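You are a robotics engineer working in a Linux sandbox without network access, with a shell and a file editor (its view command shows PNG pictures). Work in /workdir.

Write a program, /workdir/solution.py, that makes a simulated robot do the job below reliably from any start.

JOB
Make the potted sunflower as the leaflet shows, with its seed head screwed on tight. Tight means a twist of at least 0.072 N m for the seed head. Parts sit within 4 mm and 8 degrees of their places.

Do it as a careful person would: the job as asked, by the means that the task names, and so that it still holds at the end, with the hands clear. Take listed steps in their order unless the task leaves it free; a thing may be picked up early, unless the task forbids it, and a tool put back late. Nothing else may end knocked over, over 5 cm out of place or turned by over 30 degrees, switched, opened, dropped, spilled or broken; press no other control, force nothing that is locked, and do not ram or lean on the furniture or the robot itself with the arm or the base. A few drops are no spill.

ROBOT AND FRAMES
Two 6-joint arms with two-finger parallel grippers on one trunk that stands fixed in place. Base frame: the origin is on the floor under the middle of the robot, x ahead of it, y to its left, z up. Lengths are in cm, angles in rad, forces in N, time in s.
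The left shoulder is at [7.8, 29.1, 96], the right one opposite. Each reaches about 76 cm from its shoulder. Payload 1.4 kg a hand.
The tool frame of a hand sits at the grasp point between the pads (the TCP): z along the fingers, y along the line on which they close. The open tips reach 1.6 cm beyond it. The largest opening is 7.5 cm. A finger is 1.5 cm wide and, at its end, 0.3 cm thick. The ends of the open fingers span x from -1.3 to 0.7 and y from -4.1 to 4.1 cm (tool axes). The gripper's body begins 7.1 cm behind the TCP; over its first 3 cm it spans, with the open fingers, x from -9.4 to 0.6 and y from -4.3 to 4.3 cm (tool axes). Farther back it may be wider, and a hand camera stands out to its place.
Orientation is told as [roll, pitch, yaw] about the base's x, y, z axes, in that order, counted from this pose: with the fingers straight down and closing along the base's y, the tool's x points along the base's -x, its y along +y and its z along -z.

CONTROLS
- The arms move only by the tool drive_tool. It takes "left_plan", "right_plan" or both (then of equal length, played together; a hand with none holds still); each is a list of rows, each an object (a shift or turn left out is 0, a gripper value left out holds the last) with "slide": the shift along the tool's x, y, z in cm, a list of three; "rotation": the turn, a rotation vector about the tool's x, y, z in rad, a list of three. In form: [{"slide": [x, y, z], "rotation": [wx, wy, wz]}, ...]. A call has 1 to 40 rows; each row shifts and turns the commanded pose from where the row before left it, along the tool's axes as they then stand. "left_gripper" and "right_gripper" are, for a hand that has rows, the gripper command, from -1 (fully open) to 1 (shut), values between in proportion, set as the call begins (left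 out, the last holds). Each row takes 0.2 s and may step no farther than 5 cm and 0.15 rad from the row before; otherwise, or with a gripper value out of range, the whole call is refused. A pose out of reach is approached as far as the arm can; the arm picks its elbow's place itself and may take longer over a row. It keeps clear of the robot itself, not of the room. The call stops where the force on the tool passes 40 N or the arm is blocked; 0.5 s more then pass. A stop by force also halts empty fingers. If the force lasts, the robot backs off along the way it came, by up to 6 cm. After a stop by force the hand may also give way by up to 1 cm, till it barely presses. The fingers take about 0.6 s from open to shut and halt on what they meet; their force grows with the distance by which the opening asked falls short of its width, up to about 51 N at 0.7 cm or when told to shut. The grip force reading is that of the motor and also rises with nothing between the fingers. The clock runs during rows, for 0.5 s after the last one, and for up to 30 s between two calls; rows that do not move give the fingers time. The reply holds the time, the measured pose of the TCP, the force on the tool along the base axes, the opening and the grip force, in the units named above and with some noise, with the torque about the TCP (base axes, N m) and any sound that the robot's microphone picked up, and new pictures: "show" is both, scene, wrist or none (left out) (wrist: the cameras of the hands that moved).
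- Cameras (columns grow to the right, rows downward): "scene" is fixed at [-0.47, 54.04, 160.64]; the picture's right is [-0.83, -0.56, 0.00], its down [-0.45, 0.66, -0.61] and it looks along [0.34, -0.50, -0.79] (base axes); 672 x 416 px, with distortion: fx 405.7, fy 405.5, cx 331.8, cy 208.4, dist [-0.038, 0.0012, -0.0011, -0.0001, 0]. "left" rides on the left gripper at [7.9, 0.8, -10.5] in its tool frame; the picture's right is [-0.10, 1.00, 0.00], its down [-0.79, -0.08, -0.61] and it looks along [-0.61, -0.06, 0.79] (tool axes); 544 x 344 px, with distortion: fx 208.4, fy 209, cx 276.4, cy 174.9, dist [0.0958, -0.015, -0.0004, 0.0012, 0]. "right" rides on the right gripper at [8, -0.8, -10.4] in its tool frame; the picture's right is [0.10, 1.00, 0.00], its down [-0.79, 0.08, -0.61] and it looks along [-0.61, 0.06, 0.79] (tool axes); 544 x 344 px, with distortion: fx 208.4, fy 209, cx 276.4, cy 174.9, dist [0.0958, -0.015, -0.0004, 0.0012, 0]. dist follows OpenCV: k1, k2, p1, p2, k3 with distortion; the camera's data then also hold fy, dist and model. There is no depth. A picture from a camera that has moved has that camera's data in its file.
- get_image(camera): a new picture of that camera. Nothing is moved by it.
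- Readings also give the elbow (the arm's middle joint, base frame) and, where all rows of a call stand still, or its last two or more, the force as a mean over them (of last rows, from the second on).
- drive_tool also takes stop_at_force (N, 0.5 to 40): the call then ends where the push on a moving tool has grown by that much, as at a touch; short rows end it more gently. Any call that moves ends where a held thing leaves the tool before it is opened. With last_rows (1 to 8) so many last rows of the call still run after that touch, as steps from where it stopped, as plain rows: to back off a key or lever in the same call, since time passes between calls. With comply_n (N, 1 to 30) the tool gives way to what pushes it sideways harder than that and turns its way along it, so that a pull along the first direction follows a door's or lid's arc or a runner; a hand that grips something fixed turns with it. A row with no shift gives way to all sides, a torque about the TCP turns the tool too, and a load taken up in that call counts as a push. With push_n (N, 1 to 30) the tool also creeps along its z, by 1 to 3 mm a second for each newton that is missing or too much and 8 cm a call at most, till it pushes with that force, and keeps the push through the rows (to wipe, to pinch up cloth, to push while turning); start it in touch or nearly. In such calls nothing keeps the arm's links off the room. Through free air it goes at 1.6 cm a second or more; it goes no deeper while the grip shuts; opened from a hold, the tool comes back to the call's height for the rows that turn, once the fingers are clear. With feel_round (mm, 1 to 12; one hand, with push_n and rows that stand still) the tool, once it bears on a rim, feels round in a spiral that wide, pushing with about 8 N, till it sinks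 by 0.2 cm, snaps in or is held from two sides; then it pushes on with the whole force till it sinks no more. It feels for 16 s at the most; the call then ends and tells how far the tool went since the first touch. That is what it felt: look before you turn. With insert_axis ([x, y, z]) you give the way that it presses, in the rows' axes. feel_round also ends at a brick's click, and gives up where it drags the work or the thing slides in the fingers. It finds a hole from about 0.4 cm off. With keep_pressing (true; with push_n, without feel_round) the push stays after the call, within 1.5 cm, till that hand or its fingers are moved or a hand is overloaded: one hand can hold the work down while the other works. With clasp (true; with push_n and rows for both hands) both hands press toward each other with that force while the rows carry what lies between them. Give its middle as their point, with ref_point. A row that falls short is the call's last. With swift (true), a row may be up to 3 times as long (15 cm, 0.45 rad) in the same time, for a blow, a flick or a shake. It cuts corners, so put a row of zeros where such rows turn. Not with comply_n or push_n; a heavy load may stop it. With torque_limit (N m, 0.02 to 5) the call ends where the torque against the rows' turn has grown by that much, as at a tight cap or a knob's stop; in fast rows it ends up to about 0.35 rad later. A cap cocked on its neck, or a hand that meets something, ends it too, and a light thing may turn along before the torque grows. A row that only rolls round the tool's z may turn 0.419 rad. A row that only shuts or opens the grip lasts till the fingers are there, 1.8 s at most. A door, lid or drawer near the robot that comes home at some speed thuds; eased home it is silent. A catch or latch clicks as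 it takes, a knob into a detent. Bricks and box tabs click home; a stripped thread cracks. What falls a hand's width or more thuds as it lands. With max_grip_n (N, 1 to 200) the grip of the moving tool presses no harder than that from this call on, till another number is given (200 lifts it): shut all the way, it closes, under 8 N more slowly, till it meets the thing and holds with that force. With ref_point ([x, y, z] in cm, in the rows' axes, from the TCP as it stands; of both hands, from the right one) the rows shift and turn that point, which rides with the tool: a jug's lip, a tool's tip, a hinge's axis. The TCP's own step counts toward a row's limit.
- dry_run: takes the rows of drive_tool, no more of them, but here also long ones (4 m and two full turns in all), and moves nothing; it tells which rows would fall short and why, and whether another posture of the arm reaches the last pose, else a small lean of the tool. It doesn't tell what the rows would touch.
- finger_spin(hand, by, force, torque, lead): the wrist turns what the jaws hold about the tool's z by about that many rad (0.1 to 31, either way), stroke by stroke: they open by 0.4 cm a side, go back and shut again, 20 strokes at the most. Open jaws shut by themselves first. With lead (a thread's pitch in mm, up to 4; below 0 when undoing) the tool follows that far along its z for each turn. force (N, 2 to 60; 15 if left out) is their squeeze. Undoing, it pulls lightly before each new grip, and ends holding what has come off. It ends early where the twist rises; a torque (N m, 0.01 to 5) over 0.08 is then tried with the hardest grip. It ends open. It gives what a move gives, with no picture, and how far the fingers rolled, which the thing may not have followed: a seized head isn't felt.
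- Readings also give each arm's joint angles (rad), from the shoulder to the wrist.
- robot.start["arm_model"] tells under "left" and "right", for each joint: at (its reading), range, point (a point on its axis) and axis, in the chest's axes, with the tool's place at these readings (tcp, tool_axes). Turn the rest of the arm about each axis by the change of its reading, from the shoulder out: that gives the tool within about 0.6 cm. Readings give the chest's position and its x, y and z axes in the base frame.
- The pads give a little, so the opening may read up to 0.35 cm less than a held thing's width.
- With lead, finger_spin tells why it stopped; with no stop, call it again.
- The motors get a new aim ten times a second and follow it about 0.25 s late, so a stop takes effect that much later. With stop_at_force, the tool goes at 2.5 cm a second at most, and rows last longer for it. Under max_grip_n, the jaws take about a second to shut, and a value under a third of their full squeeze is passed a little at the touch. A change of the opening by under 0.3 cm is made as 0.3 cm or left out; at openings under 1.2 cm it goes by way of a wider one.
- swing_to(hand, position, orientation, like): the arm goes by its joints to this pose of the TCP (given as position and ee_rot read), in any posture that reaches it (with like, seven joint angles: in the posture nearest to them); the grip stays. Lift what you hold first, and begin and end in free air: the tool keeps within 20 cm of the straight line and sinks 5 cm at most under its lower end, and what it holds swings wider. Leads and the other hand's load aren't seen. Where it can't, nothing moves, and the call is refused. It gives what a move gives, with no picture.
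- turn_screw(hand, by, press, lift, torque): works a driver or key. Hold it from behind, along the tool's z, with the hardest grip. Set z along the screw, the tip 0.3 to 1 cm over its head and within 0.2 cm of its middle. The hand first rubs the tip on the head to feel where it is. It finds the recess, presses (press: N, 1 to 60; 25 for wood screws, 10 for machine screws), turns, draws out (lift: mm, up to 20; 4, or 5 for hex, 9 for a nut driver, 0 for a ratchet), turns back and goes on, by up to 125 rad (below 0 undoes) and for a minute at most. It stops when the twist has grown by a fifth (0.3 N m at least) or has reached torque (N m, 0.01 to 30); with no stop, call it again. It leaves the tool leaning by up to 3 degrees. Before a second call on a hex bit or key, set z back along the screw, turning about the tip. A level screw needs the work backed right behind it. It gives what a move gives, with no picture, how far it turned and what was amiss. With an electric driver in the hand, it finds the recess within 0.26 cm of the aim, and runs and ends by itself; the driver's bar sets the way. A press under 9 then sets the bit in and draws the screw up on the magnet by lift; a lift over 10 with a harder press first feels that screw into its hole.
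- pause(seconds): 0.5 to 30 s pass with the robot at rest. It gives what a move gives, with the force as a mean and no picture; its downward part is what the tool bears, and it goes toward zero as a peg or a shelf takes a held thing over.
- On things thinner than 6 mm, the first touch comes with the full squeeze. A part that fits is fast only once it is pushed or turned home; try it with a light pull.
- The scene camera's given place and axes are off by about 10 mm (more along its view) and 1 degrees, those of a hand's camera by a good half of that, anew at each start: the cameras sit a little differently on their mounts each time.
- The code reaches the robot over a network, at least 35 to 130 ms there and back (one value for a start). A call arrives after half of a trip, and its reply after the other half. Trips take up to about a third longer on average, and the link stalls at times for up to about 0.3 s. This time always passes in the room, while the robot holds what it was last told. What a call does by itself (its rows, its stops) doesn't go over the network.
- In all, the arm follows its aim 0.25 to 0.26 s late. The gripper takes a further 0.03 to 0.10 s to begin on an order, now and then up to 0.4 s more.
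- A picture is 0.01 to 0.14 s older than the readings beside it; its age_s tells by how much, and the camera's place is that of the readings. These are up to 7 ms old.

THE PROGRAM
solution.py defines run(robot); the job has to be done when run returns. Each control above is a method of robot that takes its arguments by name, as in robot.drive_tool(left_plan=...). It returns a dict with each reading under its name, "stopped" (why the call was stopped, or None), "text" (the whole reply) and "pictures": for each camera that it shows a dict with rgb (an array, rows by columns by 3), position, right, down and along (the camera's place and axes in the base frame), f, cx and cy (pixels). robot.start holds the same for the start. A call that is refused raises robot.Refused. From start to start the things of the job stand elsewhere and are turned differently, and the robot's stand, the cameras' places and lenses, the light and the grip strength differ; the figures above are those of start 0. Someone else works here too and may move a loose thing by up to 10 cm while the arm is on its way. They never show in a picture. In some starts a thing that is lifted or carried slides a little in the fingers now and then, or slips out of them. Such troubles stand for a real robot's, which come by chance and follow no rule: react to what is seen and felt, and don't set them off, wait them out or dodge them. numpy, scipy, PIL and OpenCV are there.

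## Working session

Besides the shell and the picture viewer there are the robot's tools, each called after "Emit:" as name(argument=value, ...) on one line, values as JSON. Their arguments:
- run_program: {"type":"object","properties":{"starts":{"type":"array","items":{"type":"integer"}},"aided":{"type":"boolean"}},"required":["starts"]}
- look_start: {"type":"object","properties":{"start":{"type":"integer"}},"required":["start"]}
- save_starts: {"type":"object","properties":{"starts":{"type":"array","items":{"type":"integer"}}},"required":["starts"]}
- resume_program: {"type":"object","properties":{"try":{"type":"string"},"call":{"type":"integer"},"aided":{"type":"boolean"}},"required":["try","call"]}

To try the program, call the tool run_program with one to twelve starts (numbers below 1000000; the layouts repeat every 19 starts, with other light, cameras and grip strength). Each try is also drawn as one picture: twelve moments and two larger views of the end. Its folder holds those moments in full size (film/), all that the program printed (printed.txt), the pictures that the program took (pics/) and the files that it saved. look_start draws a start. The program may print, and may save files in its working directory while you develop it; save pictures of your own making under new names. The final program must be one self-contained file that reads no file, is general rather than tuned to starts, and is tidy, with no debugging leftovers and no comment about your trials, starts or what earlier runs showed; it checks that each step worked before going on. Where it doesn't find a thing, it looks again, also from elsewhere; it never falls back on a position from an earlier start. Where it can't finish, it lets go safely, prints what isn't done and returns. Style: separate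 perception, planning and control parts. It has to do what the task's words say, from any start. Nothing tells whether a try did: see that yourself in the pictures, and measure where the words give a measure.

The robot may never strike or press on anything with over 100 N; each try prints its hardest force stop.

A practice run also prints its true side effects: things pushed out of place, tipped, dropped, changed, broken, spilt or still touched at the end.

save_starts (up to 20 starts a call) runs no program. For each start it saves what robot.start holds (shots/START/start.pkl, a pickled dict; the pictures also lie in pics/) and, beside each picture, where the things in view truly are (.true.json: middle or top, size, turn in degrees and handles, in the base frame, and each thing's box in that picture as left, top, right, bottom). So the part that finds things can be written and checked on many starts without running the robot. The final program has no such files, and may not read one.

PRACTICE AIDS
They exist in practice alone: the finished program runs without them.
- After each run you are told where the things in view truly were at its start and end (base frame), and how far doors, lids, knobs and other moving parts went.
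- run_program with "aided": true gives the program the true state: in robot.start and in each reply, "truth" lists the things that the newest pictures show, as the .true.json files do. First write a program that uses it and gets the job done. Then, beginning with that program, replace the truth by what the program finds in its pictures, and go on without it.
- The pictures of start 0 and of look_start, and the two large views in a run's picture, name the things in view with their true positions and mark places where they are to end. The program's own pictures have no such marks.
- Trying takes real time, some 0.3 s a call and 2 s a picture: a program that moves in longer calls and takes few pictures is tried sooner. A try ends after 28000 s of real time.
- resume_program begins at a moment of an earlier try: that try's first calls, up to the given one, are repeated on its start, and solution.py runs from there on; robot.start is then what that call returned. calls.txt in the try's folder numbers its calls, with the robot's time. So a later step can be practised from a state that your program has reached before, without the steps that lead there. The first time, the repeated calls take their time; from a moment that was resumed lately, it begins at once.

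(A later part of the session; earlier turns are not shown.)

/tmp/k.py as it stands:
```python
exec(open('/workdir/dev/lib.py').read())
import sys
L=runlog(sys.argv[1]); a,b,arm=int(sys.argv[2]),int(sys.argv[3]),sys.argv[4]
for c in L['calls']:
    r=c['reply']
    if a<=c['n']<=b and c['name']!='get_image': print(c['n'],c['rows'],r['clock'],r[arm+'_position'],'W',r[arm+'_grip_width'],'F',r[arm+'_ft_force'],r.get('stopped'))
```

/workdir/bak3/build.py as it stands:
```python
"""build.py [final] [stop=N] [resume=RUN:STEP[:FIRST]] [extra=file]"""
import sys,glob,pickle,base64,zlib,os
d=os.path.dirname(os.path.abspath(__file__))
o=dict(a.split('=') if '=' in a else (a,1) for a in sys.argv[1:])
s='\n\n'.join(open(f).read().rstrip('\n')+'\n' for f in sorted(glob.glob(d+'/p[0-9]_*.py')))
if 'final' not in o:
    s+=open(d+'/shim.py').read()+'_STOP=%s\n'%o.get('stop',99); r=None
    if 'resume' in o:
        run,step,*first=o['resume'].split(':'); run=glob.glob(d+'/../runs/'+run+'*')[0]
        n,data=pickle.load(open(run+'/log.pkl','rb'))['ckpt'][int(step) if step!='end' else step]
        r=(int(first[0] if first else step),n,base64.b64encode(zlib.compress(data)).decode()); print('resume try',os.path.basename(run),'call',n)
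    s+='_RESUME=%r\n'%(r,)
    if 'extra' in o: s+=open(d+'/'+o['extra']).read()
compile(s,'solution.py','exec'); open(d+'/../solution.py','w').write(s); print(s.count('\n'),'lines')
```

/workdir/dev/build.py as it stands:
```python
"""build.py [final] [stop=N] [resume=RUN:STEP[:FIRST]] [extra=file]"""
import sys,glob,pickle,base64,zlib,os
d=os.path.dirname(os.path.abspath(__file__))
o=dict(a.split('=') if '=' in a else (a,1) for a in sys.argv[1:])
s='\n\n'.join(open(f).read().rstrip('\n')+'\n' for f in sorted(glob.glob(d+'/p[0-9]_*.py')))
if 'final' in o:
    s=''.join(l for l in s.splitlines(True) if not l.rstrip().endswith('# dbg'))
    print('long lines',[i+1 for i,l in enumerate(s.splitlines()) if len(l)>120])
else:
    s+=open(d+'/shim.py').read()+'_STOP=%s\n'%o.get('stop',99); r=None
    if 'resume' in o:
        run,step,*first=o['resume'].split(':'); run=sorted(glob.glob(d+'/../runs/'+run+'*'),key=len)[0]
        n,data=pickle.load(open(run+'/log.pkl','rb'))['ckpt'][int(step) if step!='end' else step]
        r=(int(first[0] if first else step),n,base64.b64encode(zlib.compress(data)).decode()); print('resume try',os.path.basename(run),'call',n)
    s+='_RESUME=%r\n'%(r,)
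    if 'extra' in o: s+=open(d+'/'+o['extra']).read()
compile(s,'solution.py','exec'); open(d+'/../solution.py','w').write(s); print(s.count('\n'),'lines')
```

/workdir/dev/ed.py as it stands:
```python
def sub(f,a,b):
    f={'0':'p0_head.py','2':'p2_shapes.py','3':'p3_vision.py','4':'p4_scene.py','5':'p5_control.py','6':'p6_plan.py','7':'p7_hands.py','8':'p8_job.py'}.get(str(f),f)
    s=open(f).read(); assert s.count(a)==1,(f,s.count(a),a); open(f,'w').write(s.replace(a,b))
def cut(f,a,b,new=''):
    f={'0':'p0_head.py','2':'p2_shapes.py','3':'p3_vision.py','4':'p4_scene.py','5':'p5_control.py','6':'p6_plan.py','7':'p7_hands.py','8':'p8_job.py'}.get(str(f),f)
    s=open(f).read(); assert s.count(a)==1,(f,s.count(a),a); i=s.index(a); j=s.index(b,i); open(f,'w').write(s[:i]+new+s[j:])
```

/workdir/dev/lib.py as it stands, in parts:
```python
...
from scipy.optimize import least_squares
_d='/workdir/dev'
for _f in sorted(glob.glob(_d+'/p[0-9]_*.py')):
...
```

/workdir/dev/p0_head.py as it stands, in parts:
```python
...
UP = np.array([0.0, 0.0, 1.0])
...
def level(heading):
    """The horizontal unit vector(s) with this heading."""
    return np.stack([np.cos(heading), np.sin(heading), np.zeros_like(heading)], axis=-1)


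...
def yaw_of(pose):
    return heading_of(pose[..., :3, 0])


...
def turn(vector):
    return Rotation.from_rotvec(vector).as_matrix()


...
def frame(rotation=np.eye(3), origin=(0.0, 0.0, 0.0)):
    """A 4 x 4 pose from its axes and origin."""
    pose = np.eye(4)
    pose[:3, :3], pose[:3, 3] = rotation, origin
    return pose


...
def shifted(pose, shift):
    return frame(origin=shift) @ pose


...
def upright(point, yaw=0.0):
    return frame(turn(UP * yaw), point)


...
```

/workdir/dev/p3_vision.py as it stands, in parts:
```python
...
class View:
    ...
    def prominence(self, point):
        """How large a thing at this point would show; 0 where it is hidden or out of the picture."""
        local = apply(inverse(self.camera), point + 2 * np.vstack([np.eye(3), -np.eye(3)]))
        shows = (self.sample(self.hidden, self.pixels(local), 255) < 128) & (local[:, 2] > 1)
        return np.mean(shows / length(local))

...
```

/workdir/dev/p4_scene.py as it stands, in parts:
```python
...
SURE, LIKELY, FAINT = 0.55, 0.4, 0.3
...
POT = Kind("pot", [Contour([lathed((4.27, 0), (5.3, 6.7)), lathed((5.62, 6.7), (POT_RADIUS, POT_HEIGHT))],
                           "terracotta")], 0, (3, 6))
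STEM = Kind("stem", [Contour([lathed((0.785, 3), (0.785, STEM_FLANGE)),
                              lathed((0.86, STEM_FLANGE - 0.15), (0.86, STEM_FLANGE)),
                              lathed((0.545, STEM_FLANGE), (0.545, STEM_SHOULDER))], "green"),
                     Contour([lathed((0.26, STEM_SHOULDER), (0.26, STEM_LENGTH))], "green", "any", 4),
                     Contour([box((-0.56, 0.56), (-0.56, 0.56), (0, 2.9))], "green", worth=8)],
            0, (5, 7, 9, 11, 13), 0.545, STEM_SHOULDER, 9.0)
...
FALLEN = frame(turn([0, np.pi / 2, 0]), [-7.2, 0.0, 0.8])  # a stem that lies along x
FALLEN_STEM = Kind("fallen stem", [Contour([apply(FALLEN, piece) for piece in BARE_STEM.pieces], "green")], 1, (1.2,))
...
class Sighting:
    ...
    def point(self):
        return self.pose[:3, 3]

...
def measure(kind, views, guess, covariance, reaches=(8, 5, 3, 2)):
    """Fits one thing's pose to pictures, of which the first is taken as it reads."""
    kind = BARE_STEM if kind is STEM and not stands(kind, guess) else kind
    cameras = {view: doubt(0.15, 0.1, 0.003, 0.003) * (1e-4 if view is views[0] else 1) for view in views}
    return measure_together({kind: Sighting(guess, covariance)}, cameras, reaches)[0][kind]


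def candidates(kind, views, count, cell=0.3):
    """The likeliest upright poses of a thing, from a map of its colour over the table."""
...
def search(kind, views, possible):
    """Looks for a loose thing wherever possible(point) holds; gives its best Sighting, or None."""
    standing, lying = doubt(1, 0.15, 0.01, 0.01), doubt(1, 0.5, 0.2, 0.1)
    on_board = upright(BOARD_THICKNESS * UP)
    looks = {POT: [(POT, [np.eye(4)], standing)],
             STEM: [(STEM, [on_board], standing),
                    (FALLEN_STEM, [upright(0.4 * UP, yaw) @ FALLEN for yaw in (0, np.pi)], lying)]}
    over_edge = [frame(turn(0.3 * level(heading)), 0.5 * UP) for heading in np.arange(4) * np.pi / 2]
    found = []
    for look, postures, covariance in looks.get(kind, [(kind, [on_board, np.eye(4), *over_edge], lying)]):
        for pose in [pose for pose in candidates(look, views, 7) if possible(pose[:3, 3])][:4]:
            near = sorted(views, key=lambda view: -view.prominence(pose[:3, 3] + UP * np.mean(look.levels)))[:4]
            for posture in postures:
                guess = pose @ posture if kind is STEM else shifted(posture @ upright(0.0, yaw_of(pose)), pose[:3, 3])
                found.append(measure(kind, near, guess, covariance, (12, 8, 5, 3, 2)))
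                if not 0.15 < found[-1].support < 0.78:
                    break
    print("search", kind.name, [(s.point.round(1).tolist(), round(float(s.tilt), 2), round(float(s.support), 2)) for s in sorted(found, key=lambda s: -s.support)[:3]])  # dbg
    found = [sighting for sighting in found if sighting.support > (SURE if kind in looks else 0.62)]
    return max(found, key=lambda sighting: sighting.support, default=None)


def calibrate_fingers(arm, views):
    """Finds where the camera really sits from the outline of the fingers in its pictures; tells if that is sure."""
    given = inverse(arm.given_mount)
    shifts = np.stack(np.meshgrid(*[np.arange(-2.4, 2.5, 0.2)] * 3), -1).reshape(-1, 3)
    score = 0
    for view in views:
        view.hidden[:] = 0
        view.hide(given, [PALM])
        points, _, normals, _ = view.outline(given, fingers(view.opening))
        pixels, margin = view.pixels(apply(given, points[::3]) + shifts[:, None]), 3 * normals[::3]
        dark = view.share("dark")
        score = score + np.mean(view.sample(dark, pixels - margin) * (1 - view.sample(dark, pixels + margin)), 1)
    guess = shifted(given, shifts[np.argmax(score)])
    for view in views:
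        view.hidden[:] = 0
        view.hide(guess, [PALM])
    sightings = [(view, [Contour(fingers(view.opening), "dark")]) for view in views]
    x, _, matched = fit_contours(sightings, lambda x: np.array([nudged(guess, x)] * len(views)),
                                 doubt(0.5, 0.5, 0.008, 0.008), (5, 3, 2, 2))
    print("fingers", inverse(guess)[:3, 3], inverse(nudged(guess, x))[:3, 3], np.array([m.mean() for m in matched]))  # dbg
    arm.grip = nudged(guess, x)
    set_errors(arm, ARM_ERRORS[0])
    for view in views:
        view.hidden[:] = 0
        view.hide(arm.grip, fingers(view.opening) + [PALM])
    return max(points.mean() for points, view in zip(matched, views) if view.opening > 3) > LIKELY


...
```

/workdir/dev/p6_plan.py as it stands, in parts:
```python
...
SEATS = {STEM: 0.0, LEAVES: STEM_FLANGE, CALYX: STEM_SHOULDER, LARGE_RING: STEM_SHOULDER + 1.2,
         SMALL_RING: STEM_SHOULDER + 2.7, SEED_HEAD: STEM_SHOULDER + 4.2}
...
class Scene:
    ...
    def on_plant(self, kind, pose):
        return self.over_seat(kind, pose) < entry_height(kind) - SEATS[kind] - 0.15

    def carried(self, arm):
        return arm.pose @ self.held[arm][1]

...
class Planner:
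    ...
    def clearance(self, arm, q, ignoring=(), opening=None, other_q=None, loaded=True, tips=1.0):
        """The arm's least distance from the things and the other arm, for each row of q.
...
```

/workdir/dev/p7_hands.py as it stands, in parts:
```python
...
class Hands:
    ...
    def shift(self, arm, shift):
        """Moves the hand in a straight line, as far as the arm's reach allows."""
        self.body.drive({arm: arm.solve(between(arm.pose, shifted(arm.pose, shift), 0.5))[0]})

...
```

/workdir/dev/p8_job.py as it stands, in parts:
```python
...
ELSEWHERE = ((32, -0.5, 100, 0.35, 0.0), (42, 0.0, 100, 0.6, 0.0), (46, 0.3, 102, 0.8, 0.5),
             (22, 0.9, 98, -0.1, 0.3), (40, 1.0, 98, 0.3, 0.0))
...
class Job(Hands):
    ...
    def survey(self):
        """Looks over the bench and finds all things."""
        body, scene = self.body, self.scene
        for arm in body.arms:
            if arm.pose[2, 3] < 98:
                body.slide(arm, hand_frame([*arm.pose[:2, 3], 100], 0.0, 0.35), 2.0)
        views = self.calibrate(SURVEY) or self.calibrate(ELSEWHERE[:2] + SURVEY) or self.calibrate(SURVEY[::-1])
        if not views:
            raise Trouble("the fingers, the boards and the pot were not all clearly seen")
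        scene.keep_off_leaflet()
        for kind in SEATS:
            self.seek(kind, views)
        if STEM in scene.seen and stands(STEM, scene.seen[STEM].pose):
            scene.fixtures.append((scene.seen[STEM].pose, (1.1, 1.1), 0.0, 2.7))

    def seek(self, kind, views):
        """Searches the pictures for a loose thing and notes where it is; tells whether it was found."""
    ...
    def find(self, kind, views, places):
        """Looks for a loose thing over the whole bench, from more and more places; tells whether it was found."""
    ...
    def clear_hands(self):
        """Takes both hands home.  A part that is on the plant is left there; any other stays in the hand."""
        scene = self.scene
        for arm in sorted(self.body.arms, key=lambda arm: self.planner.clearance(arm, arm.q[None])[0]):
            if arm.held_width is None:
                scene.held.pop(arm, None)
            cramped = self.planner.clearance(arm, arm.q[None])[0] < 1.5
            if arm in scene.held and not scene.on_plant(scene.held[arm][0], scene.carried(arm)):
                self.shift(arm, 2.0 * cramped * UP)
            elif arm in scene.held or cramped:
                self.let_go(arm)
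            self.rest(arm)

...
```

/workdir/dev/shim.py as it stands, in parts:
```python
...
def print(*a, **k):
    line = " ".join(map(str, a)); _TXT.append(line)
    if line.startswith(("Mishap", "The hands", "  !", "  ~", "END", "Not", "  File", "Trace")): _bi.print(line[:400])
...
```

View /workdir/v/a.png

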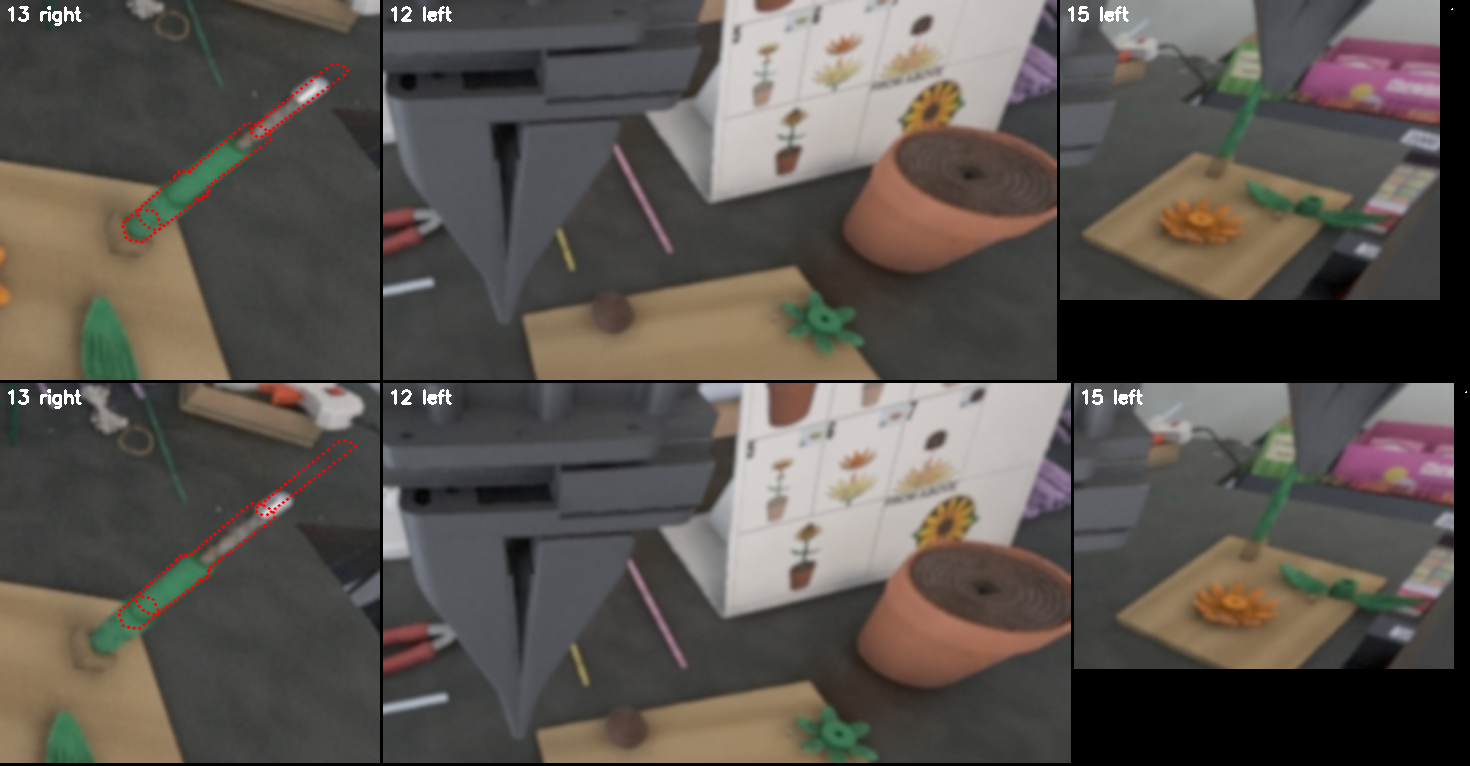

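```bash
cd /workdir/dev; mkdir -p bak6; cp p*.py bak6/; cat > /tmp/e1.py <<'E'
import sys; sys.path.insert(0,'/workdir/dev')
from ed import *
cut(4,'''    looks = {POT: [(POT, [np.eye(4)], standing)],''','''def calibrate_fingers''','''    over_edge = [frame(turn(0.3 * level(heading)), 0.5 * UP) for heading in np.arange(4) * np.pi / 2]
    looks = {POT: [(POT, [np.eye(4)], standing, SURE)],
             STEM: [(STEM, [on_board], standing, SURE),
                    (FALLEN_STEM, [upright(0.4 * UP, yaw) @ FALLEN for yaw in (0, np.pi)], lying, 0.7)]}
    found = []
    for look, postures, covariance, least in looks.get(kind, [(kind, [on_board, np.eye(4), *over_edge], lying, 0.62)]):
        for pose in [pose for pose in candidates(look, views, 7) if possible(pose[:3, 3])][:4]:
            near = sorted(views, key=lambda view: -view.prominence(pose[:3, 3] + UP * np.mean(look.levels)))[:4]
            for posture in postures:
                guess = pose @ posture if kind is STEM else shifted(posture @ upright(0.0, yaw_of(pose)), pose[:3, 3])
                sighting = measure(kind, near, guess, covariance, (12, 8, 5, 3, 2))
                if sighting.support > 0.3: print("search", look.name, sighting.point.round(1), round(float(sighting.tilt), 2), round(float(sighting.support), 2))  # dbg
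                if sighting.support > least:
                    found.append(sighting)
                if not 0.15 < sighting.support < 0.78:
                    break
    return max(found, key=lambda sighting: sighting.support, default=None)


''')
sub(8,'''        for kind in SEATS:
            self.seek(kind, views)
        if STEM in scene.seen''','''        places = list(ELSEWHERE)
        for kind in [kind for kind in SEATS if not self.seek(kind, views)]:
            self.find(kind, views, places)
        if STEM in scene.seen''')
sub(8,'''            if arm.held_width is None:
                scene.held.pop(arm, None)
            cramped = self.planner.clearance(arm, arm.q[None])[0] < 1.5
            if arm in scene.held and not scene.on_plant(scene.held[arm][0], scene.carried(arm)):
                self.shift(arm, 2.0 * cramped * UP)
            elif arm in scene.held or cramped:
''','''            slipped = arm.held_width is None and scene.held.pop(arm, None)  # it may still be caught in the fingers
            cramped = self.planner.clearance(arm, arm.q[None])[0] < 1.5
            if arm in scene.held and not scene.on_plant(scene.held[arm][0], scene.carried(arm)):
                self.shift(arm, 2.0 * cramped * UP)
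            elif arm in scene.held or cramped or slipped:
''')
E
cat ed.py; python3 /tmp/e1.py; grep -n "def search" -A28 p4_scene.py
```

```text
def sub(f,a,b):
    f={'0':'p0_head.py','2':'p2_shapes.py','3':'p3_vision.py','4':'p4_scene.py','5':'p5_control.py','6':'p6_plan.py','7':'p7_hands.py','8':'p8_job.py'}.get(str(f),f)
    s=open(f).read(); assert s.count(a)==1,(f,s.count(a),a); open(f,'w').write(s.replace(a,b))
def cut(f,a,b,new=''):
    f={'0':'p0_head.py','2':'p2_shapes.py','3':'p3_vision.py','4':'p4_scene.py','5':'p5_control.py','6':'p6_plan.py','7':'p7_hands.py','8':'p8_job.py'}.get(str(f),f)
    s=open(f).read(); assert s.count(a)==1,(f,s.count(a),a); i=s.index(a); j=s.index(b,i); open(f,'w').write(s[:i]+new+s[j:])
184:def search(kind, views, possible):
185-    """Looks for a loose thing wherever possible(point) holds; gives its best Sighting, or None."""
186-    standing, lying = doubt(1, 0.15, 0.01, 0.01), doubt(1, 0.5, 0.2, 0.1)
187-    on_board = upright(BOARD_THICKNESS * UP)
188-    over_edge = [frame(turn(0.3 * level(heading)), 0.5 * UP) for heading in np.arange(4) * np.pi / 2]
189-    looks = {POT: [(POT, [np.eye(4)], standing, SURE)],
190-             STEM: [(STEM, [on_board], standing, SURE),
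191-                    (FALLEN_STEM, [upright(0.4 * UP, yaw) @ FALLEN for yaw in (0, np.pi)], lying, 0.7)]}
192-    found = []
193-    for look, postures, covariance, least in looks.get(kind, [(kind, [on_board, np.eye(4), *over_edge], lying, 0.62)]):
194-        for pose in [pose for pose in candidates(look, views, 7) if possible(pose[:3, 3])][:4]:
195-            near = sorted(views, key=lambda view: -view.prominence(pose[:3, 3] + UP * np.mean(look.levels)))[:4]
196-            for posture in postures:
197-                guess = pose @ posture if kind is STEM else shifted(posture @ upright(0.0, yaw_of(pose)), pose[:3, 3])
198-                sighting = measure(kind, near, guess, covariance, (12, 8, 5, 3, 2))
199-                if sighting.support > 0.3: print("search", look.name, sighting.point.round(1), round(float(sighting.tilt), 2), round(float(sighting.support), 2))  # dbg
200-                if sighting.support > least:
201-                    found.append(sighting)
202-                if not 0.15 < sighting.support < 0.78:
203-                    break
204-    return max(found, key=lambda sighting: sighting.support, default=None)
205-
206-
207-def calibrate_fingers(arm, views):
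208-    """Finds where the camera really sits from the outline of the fingers in its pictures; tells if that is sure."""
209-    given = inverse(arm.given_mount)
210-    shifts = np.stack(np.meshgrid(*[np.arange(-2.4, 2.5, 0.2)] * 3), -1).reshape(-1, 3)
211-    score = 0
212-    for view in views:
```

```bash
cd /workdir/dev; python3 build.py && grep -n "_STOP\s*=" ../solution.py; grep -c "TEST DROP" ../solution.py
```

```text
2221 lines
2220:_STOP=99
0
```

Emit:
run_program(starts=[100,101,102,103,104,105,106,107], aided=true)

```text
start 100: the program ran to its end; ended at 704 s after 416 calls; force stops 0; side effects: none; picture: runs/040_start100/film.png
truly, at the start (base frame, cm): plaster-filled flower pot middle [43.0, -4.0, 79.4], turned 20.0 degrees; sunflower stem middle [38.0, -39.6, 85.6], turned -83.0 degrees; leaf pair middle [30.0, -30.2, 76.9], turned 178.0 degrees; calyx middle [24.4, 19.4, 76.4], turned -32.0 degrees; large petal ring middle [37.3, 28.3, 76.7], turned 175.0 degrees; small petal ring middle [23.1, -21.0, 76.6], turned 107.0 degrees; seed head middle [26.1, 5.7, 76.4], turned -126.0 degrees; petal board middle [33.3, 20.5, 75.7], turned -90.0 degrees; stem board middle [32.4, -31.2, 76.7], turned -83.0 degrees; sunflower leaflet middle [63.6, -4.9, 87.0], turned -86.0 degrees; green floral tape roll middle [51.0, 34.5, 75.6], turned -90.0 degrees
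truly, at the end (base frame, cm): plaster-filled flower pot middle [39.4, -2.1, 79.4], turned 19.0 degrees; sunflower stem middle [39.4, -2.1, 90.4], turned 16.0 degrees; leaf pair middle [39.3, -2.1, 90.2], turned -89.0 degrees; calyx middle [39.4, -2.1, 95.7], turned -71.0 degrees; large petal ring middle [39.3, -2.1, 97.1], turned 132.0 degrees; small petal ring middle [39.4, -2.1, 98.6], turned -128.0 degrees; seed head middle [39.4, -2.1, 100.2], turned -112.0 degrees; stem board middle [32.4, -31.2, 76.7], turned -83.0 degrees; petal board middle [33.3, 20.5, 75.7], turned -90.0 degrees; green floral tape roll middle [51.0, 34.5, 75.6], turned -90.0 degrees; spare glue stick middle [47.5, 47.0, 75.3], turned -86.0 degrees; pliers middle [54.8, 44.8, 75.8], turned -80.0 degrees
END ['step 8 done: call 416 clock [704.0] cpu 0'] ['tight 10 [0.08 0.22] 0.03 -0.024752714681437027']

start 101: the program ran to its end; ended at 770 s after 292 calls; force stops 0; side effects: none; picture: runs/040_start101/film.png
truly, at the start (base frame, cm): plaster-filled flower pot middle [47.5, 1.5, 79.4], turned -90.0 degrees; sunflower stem middle [49.2, -29.8, 85.6], turned -81.0 degrees; leaf pair middle [38.4, -34.3, 76.9], turned 58.0 degrees; calyx middle [41.9, 17.8, 76.4], turned 16.0 degrees; large petal ring middle [36.8, 39.6, 76.7], turned 144.0 degrees; small petal ring middle [43.1, -10.6, 76.6], turned 174.0 degrees; seed head middle [32.4, 2.9, 75.9], turned -114.0 degrees; petal board middle [39.7, 30.9, 75.7], turned -90.0 degrees; stem board middle [43.3, -21.6, 76.7], turned -81.0 degrees; glue gun plug middle [25.8, -55.0, 60.0], turned -90.0 degrees; green floral tape roll middle [56.0, 39.5, 75.6], turned -90.0 degrees
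truly, at the end (base frame, cm): plaster-filled flower pot middle [46.4, 25.4, 79.4], turned -162.0 degrees; sunflower stem middle [49.1, -28.0, 87.1], turned -104.0 degrees; leaf pair middle [52.6, -5.5, 76.4], turned -10.0 degrees; calyx middle [44.4, 32.3, 76.4], turned 21.0 degrees; large petal ring middle [34.6, 49.5, 76.6], turned 165.0 degrees; small petal ring middle [53.0, 15.4, 75.9], turned -111.0 degrees; seed head middle [31.3, 12.2, 75.9], turned -125.0 degrees; petal board middle [39.9, 42.1, 75.7], turned -73.0 degrees; stem board middle [45.2, -19.0, 76.7], turned -105.0 degrees; green floral tape roll middle [56.0, 39.5, 75.6], turned -90.0 degrees; spare glue stick middle [52.5, 52.0, 75.3], turned -86.0 degrees
Mishap: the plant, or what is held, is not where it should be.
Mishap: the plant, or what is held, is not where it should be.
Mishap: the stem could not be carried to its seat as it was held.
Mishap: the stem is nowhere to be seen.
Mishap: the stem is nowhere to be seen.
Mishap: the stem is nowhere to be seen.
Mishap: the stem is nowhere to be seen.
Mishap: the stem is nowhere to be seen.
END <run_path>.Trouble: it kept going wrong with the stem ['olution.py", line 2209, in run', 'ion.py", line 2102, in persist']
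END ['step 0 done: call 22 clock [28.6] cpu 9'] []

start 102: the program ran to its end; ended at 879 s after 542 calls; force stops 0; side effects: none; picture: runs/040_start102/film.png
truly, at the start (base frame, cm): plaster-filled flower pot middle [61.1, 2.6, 79.4], turned -83.0 degrees; sunflower stem middle [50.9, -36.4, 85.6], turned -99.0 degrees; leaf pair middle [38.7, -37.1, 76.9], turned -126.0 degrees; calyx middle [56.9, 14.0, 76.4], turned 93.0 degrees; large petal ring middle [47.6, 38.4, 76.6], turned 96.0 degrees; small petal ring middle [45.7, -13.9, 76.6], turned -109.0 degrees; seed head middle [38.9, 11.3, 76.6], turned -100.0 degrees; petal board middle [48.3, 25.5, 75.7], turned -90.0 degrees; stem board middle [47.9, -26.8, 76.7], turned -99.0 degrees; glue gun plug middle [35.8, -55.0, 60.0], turned -90.0 degrees
truly, at the end (base frame, cm): plaster-filled flower pot middle [42.9, -0.3, 79.4], turned -96.0 degrees; sunflower stem middle [42.9, -0.3, 90.4], turned -99.0 degrees; leaf pair middle [42.9, -0.4, 90.2], turned -93.0 degrees; calyx middle [43.0, -0.3, 95.7], turned -164.0 degrees; large petal ring middle [43.0, -0.3, 97.1], turned 147.0 degrees; small petal ring middle [42.9, -0.3, 98.6], turned 115.0 degrees; seed head middle [42.9, -0.3, 100.2], turned -134.0 degrees; stem board middle [47.9, -26.8, 76.7], turned -99.0 degrees; petal board middle [48.3, 25.5, 75.7], turned -90.0 degrees
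truly, parts that move: glue gun trigger turns from 0 (shut) to 22 (open) degrees: -0 at the start, -0 to -0 on the way, -0 at the end
  ! 225 stopped in row 9 (left hand): the held thing left the tool; the commanded pose is now the measured one []
  ~ 225 heard: thud
Mishap: a part slipped out of the left hand.
END ['step 8 done: call 542 clock [879.0] cpu 0'] ['tight 10 [0.05 0.14 0.1  0.21] 0.03 0.0880944689660943']

start 103: the program ran to its end; ended at 795 s after 485 calls; force stops 0; side effects: none; picture: runs/040_start103/film.png
truly, at the start (base frame, cm): plaster-filled flower pot middle [44.8, -4.4, 79.4], turned -100.0 degrees; sunflower stem middle [37.8, -36.5, 85.6], turned -90.0 degrees; leaf pair middle [36.7, -42.2, 76.5], turned -178.0 degrees; calyx middle [38.0, 7.7, 76.4], turned 165.0 degrees; large petal ring middle [23.9, 31.2, 76.6], turned 72.0 degrees; small petal ring middle [42.0, -22.2, 76.6], turned 112.0 degrees; seed head middle [26.4, 14.8, 76.7], turned 140.0 degrees; petal board middle [31.1, 20.3, 75.7], turned -90.0 degrees; stem board middle [33.3, -27.5, 76.7], turned -90.0 degrees; sunflower leaflet middle [63.1, -5.2, 87.0], turned -89.0 degrees; green floral tape roll middle [51.0, 34.5, 75.6], turned -90.0 degrees
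truly, at the end (base frame, cm): plaster-filled flower pot middle [34.6, -6.6, 79.4], turned -105.0 degrees; sunflower stem middle [34.6, -6.6, 90.4], turned -18.0 degrees; leaf pair middle [34.5, -6.5, 90.2], turned -124.0 degrees; calyx middle [34.6, -6.6, 95.7], turned 118.0 degrees; large petal ring middle [34.6, -6.6, 97.1], turned -44.0 degrees; small petal ring middle [34.6, -6.6, 98.6], turned 133.0 degrees; seed head middle [34.6, -6.6, 100.2], turned 65.0 degrees; stem board middle [33.3, -27.5, 76.7], turned -90.0 degrees; petal board middle [31.1, 20.3, 75.7], turned -90.0 degrees; green floral tape roll middle [51.0, 34.5, 75.6], turned -90.0 degrees; spare glue stick middle [47.5, 47.0, 75.3], turned -86.0 degrees; pliers middle [54.8, 44.8, 75.8], turned -80.0 degrees
truly, parts that move: desk lamp switch slides from 0 (shut) to 2 (open) mm: -0 at the start, -0 to -0 on the way, -0 at the end
END ['step 8 done: call 485 clock [795.4] cpu 0'] ['tight 10 [0.15 0.27] 0.03 -0.0008898641737538071']

start 104: the program ran to its end; ended at 789 s after 480 calls; force stops 0; side effects: none; picture: runs/040_start104/film.png
truly, at the start (base frame, cm): plaster-filled flower pot middle [49.3, 4.6, 79.4], turned 92.0 degrees; sunflower stem middle [48.5, -28.8, 85.6], turned -102.0 degrees; leaf pair middle [47.8, -22.5, 76.9], turned -18.0 degrees; calyx middle [50.5, 24.5, 76.4], turned -179.0 degrees; large petal ring middle [35.7, 34.7, 76.6], turned 161.0 degrees; small petal ring middle [40.0, -10.5, 76.6], turned 129.0 degrees; seed head middle [39.0, 16.2, 75.9], turned 145.0 degrees; petal board middle [43.7, 32.1, 75.7], turned -95.0 degrees; stem board middle [45.9, -19.1, 76.7], turned -102.0 degrees; glue gun plug middle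 [30.8, -50.0, 60.0], turned -90.0 degrees; spare glue stick middle [57.5, 57.0, 75.3], turned -86.0 degrees
truly, at the end (base frame, cm): plaster-filled flower pot middle [39.4, 3.5, 79.4], turned 94.0 degrees; sunflower stem middle [39.4, 3.5, 90.4], turned -88.0 degrees; leaf pair middle [39.5, 3.6, 90.2], turned 21.0 degrees; calyx middle [39.4, 3.5, 95.7], turned 143.0 degrees; large petal ring middle [39.5, 3.5, 97.1], turned 117.0 degrees; small petal ring middle [39.4, 3.6, 98.6], turned 153.0 degrees; seed head middle [39.4, 3.5, 100.2], turned 124.0 degrees; petal board middle [43.7, 32.1, 75.7], turned -95.0 degrees; stem board middle [45.9, -19.1, 76.7], turned -102.0 degrees
Mishap: the seed head is not where it was.
END ['step 8 done: call 480 clock [789.0] cpu 0'] ['tight 10 [0.07 0.18] 0.03 -0.02390370166646605']

start 105: the program ran to its end; ended at 745 s after 464 calls; force stops 0; side effects: none; picture: runs/040_start105/film.png
truly, at the start (base frame, cm): plaster-filled flower pot middle [53.6, -1.7, 79.4], turned 105.0 degrees; sunflower stem middle [54.0, -38.9, 85.6], turned -74.0 degrees; leaf pair middle [51.2, -31.5, 76.9], turned -130.0 degrees; calyx middle [47.8, 12.0, 76.4], turned -90.0 degrees; large petal ring middle [39.6, 35.3, 76.4], turned 116.0 degrees; small petal ring middle [54.2, -17.6, 76.4], turned -79.0 degrees; seed head middle [40.2, 13.8, 76.7], turned -22.0 degrees; stem board middle [47.2, -31.5, 76.7], turned -74.0 degrees; petal board middle [43.3, 20.5, 75.7], turned -90.0 degrees; spare glue stick middle [57.5, 47.0, 75.3], turned -86.0 degrees; glue gun plug middle [30.8, -60.0, 60.0], turned -90.0 degrees
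truly, at the end (base frame, cm): plaster-filled flower pot middle [40.2, -2.5, 79.4], turned 102.0 degrees; sunflower stem middle [40.2, -2.5, 90.4], turned 9.0 degrees; leaf pair middle [40.1, -2.5, 90.2], turned -100.0 degrees; calyx middle [40.1, -2.4, 95.7], turned -103.0 degrees; large petal ring middle [40.1, -2.4, 97.1], turned 61.0 degrees; small petal ring middle [40.2, -2.5, 98.6], turned -13.0 degrees; seed head middle [40.2, -2.5, 100.2], turned -84.0 degrees; stem board middle [47.2, -31.5, 76.7], turned -74.0 degrees; petal board middle [43.3, 20.5, 75.7], turned -90.0 degrees; spare glue stick middle [57.5, 47.0, 75.3], turned -86.0 degrees; green floral tape roll middle [61.0, 34.5, 75.6], turned -90.0 degrees
END ['step 8 done: call 464 clock [745.1] cpu 0'] ['tight 10 [0.05 0.12 0.2 ] 0.04 0.02790624847878931']

start 106: the program ran to its end; ended at 798 s after 475 calls; force stops 0; side effects: none; picture: runs/040_start106/film.png
truly, at the start (base frame, cm): plaster-filled flower pot middle [45.6, -9.8, 79.4], turned -93.0 degrees; sunflower stem middle [35.0, -47.5, 85.6], turned -93.0 degrees; leaf pair middle [23.5, -44.5, 76.9], turned -178.0 degrees; calyx middle [37.1, 2.5, 76.4], turned 42.0 degrees; large petal ring middle [27.2, 22.6, 76.6], turned -75.0 degrees; small petal ring middle [31.2, -34.2, 76.6], turned 73.0 degrees; seed head middle [40.6, 19.8, 76.7], turned 57.0 degrees; petal board middle [33.2, 14.2, 75.7], turned -87.0 degrees; stem board middle [31.0, -38.2, 76.7], turned -93.0 degrees; green floral tape roll middle [51.0, 29.5, 75.6], turned -90.0 degrees; glue gun plug middle [20.8, -65.0, 60.0], turned -90.0 degrees; sunflower leaflet middle [63.9, -9.8, 87.0], turned -84.0 degrees
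truly, at the end (base frame, cm): plaster-filled flower pot middle [34.8, -7.8, 79.4], turned -101.0 degrees; sunflower stem middle [34.8, -7.8, 90.4], turned -13.0 degrees; leaf pair middle [34.9, -7.8, 90.2], turned -48.0 degrees; calyx middle [34.8, -7.8, 95.7], turned 66.0 degrees; large petal ring middle [34.9, -7.8, 97.1], turned -53.0 degrees; small petal ring middle [34.9, -7.8, 98.6], turned 161.0 degrees; seed head middle [34.8, -7.8, 100.2], turned -19.0 degrees; stem board middle [31.0, -38.2, 76.7], turned -93.0 degrees; petal board middle [33.2, 14.1, 75.7], turned -87.0 degrees; spare glue stick middle [47.5, 42.0, 75.3], turned -86.0 degrees; green floral tape roll middle [51.0, 29.5, 75.6], turned -90.0 degrees; pliers middle [54.8, 39.8, 75.8], turned -80.0 degrees
END ['step 8 done: call 475 clock [798.1] cpu 0'] ['tight 10 [0.18 0.3 ] 0.03 0.02056894990886704']

start 107: the program ran to its end; ended at 944 s after 583 calls; force stops 0; side effects: none; picture: runs/040_start107/film.png
truly, at the start (base frame, cm): plaster-filled flower pot middle [49.2, 3.8, 79.4], turned 4.0 degrees; sunflower stem middle [46.1, -33.2, 85.6], turned -84.0 degrees; leaf pair middle [27.5, -27.6, 76.1], turned -101.0 degrees; calyx middle [29.0, 29.9, 76.4], turned 92.0 degrees; large petal ring middle [41.8, 38.9, 76.6], turned 83.0 degrees; small petal ring middle [45.3, -23.8, 76.6], turned -69.0 degrees; seed head middle [27.5, 20.0, 76.7], turned -47.0 degrees; petal board middle [37.5, 25.9, 75.7], turned -91.0 degrees; stem board middle [40.8, -24.7, 76.7], turned -84.0 degrees; green floral tape roll middle [56.0, 39.5, 75.6], turned -90.0 degrees; spare glue stick middle [52.5, 52.0, 75.3], turned -86.0 degrees
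truly, at the end (base frame, cm): plaster-filled flower pot middle [40.9, 0.8, 79.4], turned 5.0 degrees; sunflower stem middle [40.9, 0.8, 90.4], turned -87.0 degrees; leaf pair middle [40.8, 0.8, 90.2], turned -135.0 degrees; calyx middle [40.9, 0.8, 95.7], turned -161.0 degrees; large petal ring middle [40.9, 0.8, 97.1], turned 97.0 degrees; small petal ring middle [40.8, 0.8, 98.6], turned 155.0 degrees; seed head middle [40.9, 0.8, 100.2], turned -68.0 degrees; petal board middle [37.5, 25.9, 75.7], turned -91.0 degrees; stem board middle [40.8, -24.7, 76.7], turned -84.0 degrees; green floral tape roll middle [56.0, 39.5, 75.6], turned -90.0 degrees; spare glue stick middle [52.5, 52.0, 75.3], turned -86.0 degrees
truly, parts that move: desk lamp switch slides from 0 (shut) to 2 (open) mm: -0 at the start, -0 to -0 on the way, -0 at the end
Mishap: the small petal ring is not where it was.
END ['step 8 done: call 583 clock [944.1] cpu 0'] ['tight 10 [0.05 0.06 0.17 0.25] 0.05 0.04469104492872944']
```

```bash
cd /workdir/dev; grep -v "^search" ../runs/040_start101/out.txt | cut -c1-200 | head -60; python3 /tmp/k.py 040_start101 22 90 right
```

```text
fingers [  7.71   0.31 -10.66] [  7.57   0.45 -10.49] [0.78 0.85 0.75 0.36 0.78 0.95 0.57]
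fingers [  7.78  -1.14 -11.22] [  7.76  -1.16 -11.18] [0.8  0.61 0.79 0.76 0.58 0.93 0.33]
step 0 done: call 22 clock [28.6] cpu 9
take stem right 5.1 0.8
  pick 2 [ 0.06 -0.07  0.02] [-2.6  1.1  0.6]
  corner [-0.24  0.04  8.94] 0.99
  wide 42 0.0 0.03
Mishap: the plant, or what is held, is not where it should be.
  wide 60 0.0 0.0
Mishap: the plant, or what is held, is not where it should be.
Mishap: the stem could not be carried to its seat as it was held.
Mishap: the stem is nowhere to be seen.
Mishap: the stem is nowhere to be seen.
Mishap: the stem is nowhere to be seen.
Mishap: the stem is nowhere to be seen.
Mishap: the stem is nowhere to be seen.
Traceback (most recent call last):
  File "solution.py", line 2209, in run
    t = _time.process_time(); step()
                              ~~~~^^
  File "solution.py", line 2102, in persist
    raise Trouble(f"it kept going wrong with the {kind.name}")
<run_path>.Trouble: it kept going wrong with the stem

END <run_path>.Trouble: it kept going wrong with the stem ['olution.py", line 2209, in run', 'ion.py", line 2102, in persist']
23 25 42.7 [33.14, -37.16, 99.13] W 0.0 F [1.8, -0.5, 0.5] None
25 26 48.7 [33.1, -37.16, 99.11] W 0.0 F [1.8, -1.2, 0.9] None
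26 27 54.7 [46.0, 2.21, 90.4] W 0.0 F [-0.4, -2.1, -0.8] None
28 27 60.9 [27.02, -33.01, 102.29] W 0.0 F [1.1, -0.2, 1.1] None
29 4 64.4 [27.01, -33.08, 102.22] W 3.4 F [1.0, 0.5, 1.1] None
30 17 68.4 [45.38, -33.25, 86.52] W 3.4 F [0.2, 0.6, 0.2] None
32 8 70.8 [47.28, -31.06, 86.43] W 3.4 F [-1.7, 0.7, 0.7] None
34 5 72.6 [49.0, -29.87, 86.71] W 3.4 F [-2.6, 1.1, 0.6] None
36 4 75.4 [49.02, -29.88, 86.63] W 0.99 F [-2.9, 0.1, -0.5] None
38 12 78.7 [48.14, -30.05, 90.01] W 0.99 F [1.4, -0.7, -5.0] None
39 21 83.7 [46.64, -6.14, 95.92] W 1.09 F [-4.1, -13.3, 2.9] None
40 19 88.2 [46.74, -6.12, 95.83] W 1.09 F [-2.5, -12.1, 2.7] None
43 2 89.8 [46.77, -6.11, 95.86] W 1.09 F [-2.5, -12.4, 3.5] None
44 22 94.8 [30.34, -28.08, 93.73] W 1.02 F [1.0, 0.3, -2.5] None
45 19 99.2 [30.26, -28.09, 93.69] W 1.02 F [0.6, 1.2, -4.4] None
46 10 101.9 [30.24, -28.1, 93.68] W 1.02 F [1.6, 0.6, -4.3] None
48 14 105.5 [30.21, -28.1, 93.66] W 1.02 F [1.3, 0.1, -2.9] None
50 15 109.3 [30.18, -28.08, 93.68] W 1.02 F [1.1, 0.6, -3.1] None
52 15 113.2 [30.16, -28.08, 93.67] W 1.02 F [1.1, 0.0, -3.9] None
53 9 115.7 [27.37, -33.12, 101.88] W 0.99 F [1.3, -0.5, -4.1] None
54 22 120.7 [27.3, -33.16, 101.94] W 0.99 F [1.7, 0.3, -3.9] None
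56 21 125.7 [27.32, -33.19, 101.99] W 0.99 F [1.5, 0.6, -3.6] None
57 32 132.8 [46.81, 6.31, 98.24] W 1.22 F [-1.7, -11.5, 1.1] None
58 17 136.9 [46.53, 6.77, 97.96] W 1.16 F [-1.4, -10.5, 1.0] None
61 2 138.5 [46.53, 6.79, 97.97] W 1.16 F [-0.7, -10.6, 1.2] None
62 29 145.1 [31.29, -25.81, 90.78] W 0.99 F [6.1, 1.4, -0.4] None
63 16 149.0 [31.26, -25.8, 90.76] W 0.99 F [5.9, 1.0, -0.8] None
64 10 151.6 [31.25, -25.8, 90.75] W 0.99 F [6.1, 1.9, -0.4] None
66 14 155.2 [31.22, -25.82, 90.75] W 0.99 F [5.9, 1.2, -0.6] None
68 15 159.0 [31.2, -25.82, 90.73] W 0.99 F [5.9, 1.3, -0.8] None
70 15 162.9 [31.19, -25.82, 90.72] W 0.99 F [4.9, 0.6, -0.6] None
71 11 165.8 [26.4, -33.71, 101.02] W 0.99 F [1.2, -0.4, -5.6] None
72 5 167.4 [26.22, -33.34, 102.21] W 0.99 F [2.2, -0.7, -2.8] None
73 16 171.3 [26.25, -33.24, 102.2] W 0.99 F [1.3, 0.1, -2.8] None
75 16 175.2 [26.23, -33.18, 102.24] W 0.99 F [2.6, 0.6, -2.1] None
76 17 179.5 [46.76, -29.05, 89.69] W 0.99 F [-0.8, -0.5, -1.4] None
77 11 182.3 [48.77, -28.79, 88.22] W 1.02 F [-3.2, -0.4, 5.9] None
78 2 183.3 [48.79, -28.57, 88.37] W 0.99 F [-1.2, -0.8, 0.6] None
79 4 184.9 [49.1, -28.39, 88.67] W 2.79 F [0.7, 0.3, -0.4] None
80 10 187.8 [47.27, -30.48, 92.65] W 2.79 F [2.1, -0.7, -0.2] None
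81 18 192.1 [26.17, -33.61, 102.28] W 2.79 F [0.1, -0.6, -1.0] None
82 4 193.7 [26.08, -33.7, 102.33] W 0.0 F [-0.5, 0.6, -1.4] None
83 10 196.4 [26.09, -33.7, 102.36] W 0.0 F [-0.7, -0.4, -0.7] None
85 9 199.0 [30.92, -29.96, 100.03] W 0.0 F [-1.4, -1.0, -0.2] None
87 14 202.5 [30.87, -29.93, 100.08] W 0.0 F [-1.6, -0.4, -1.7] None
89 14 206.1 [28.14, -13.12, 100.51] W 0.0 F [1.9, -0.3, 1.2] None
```

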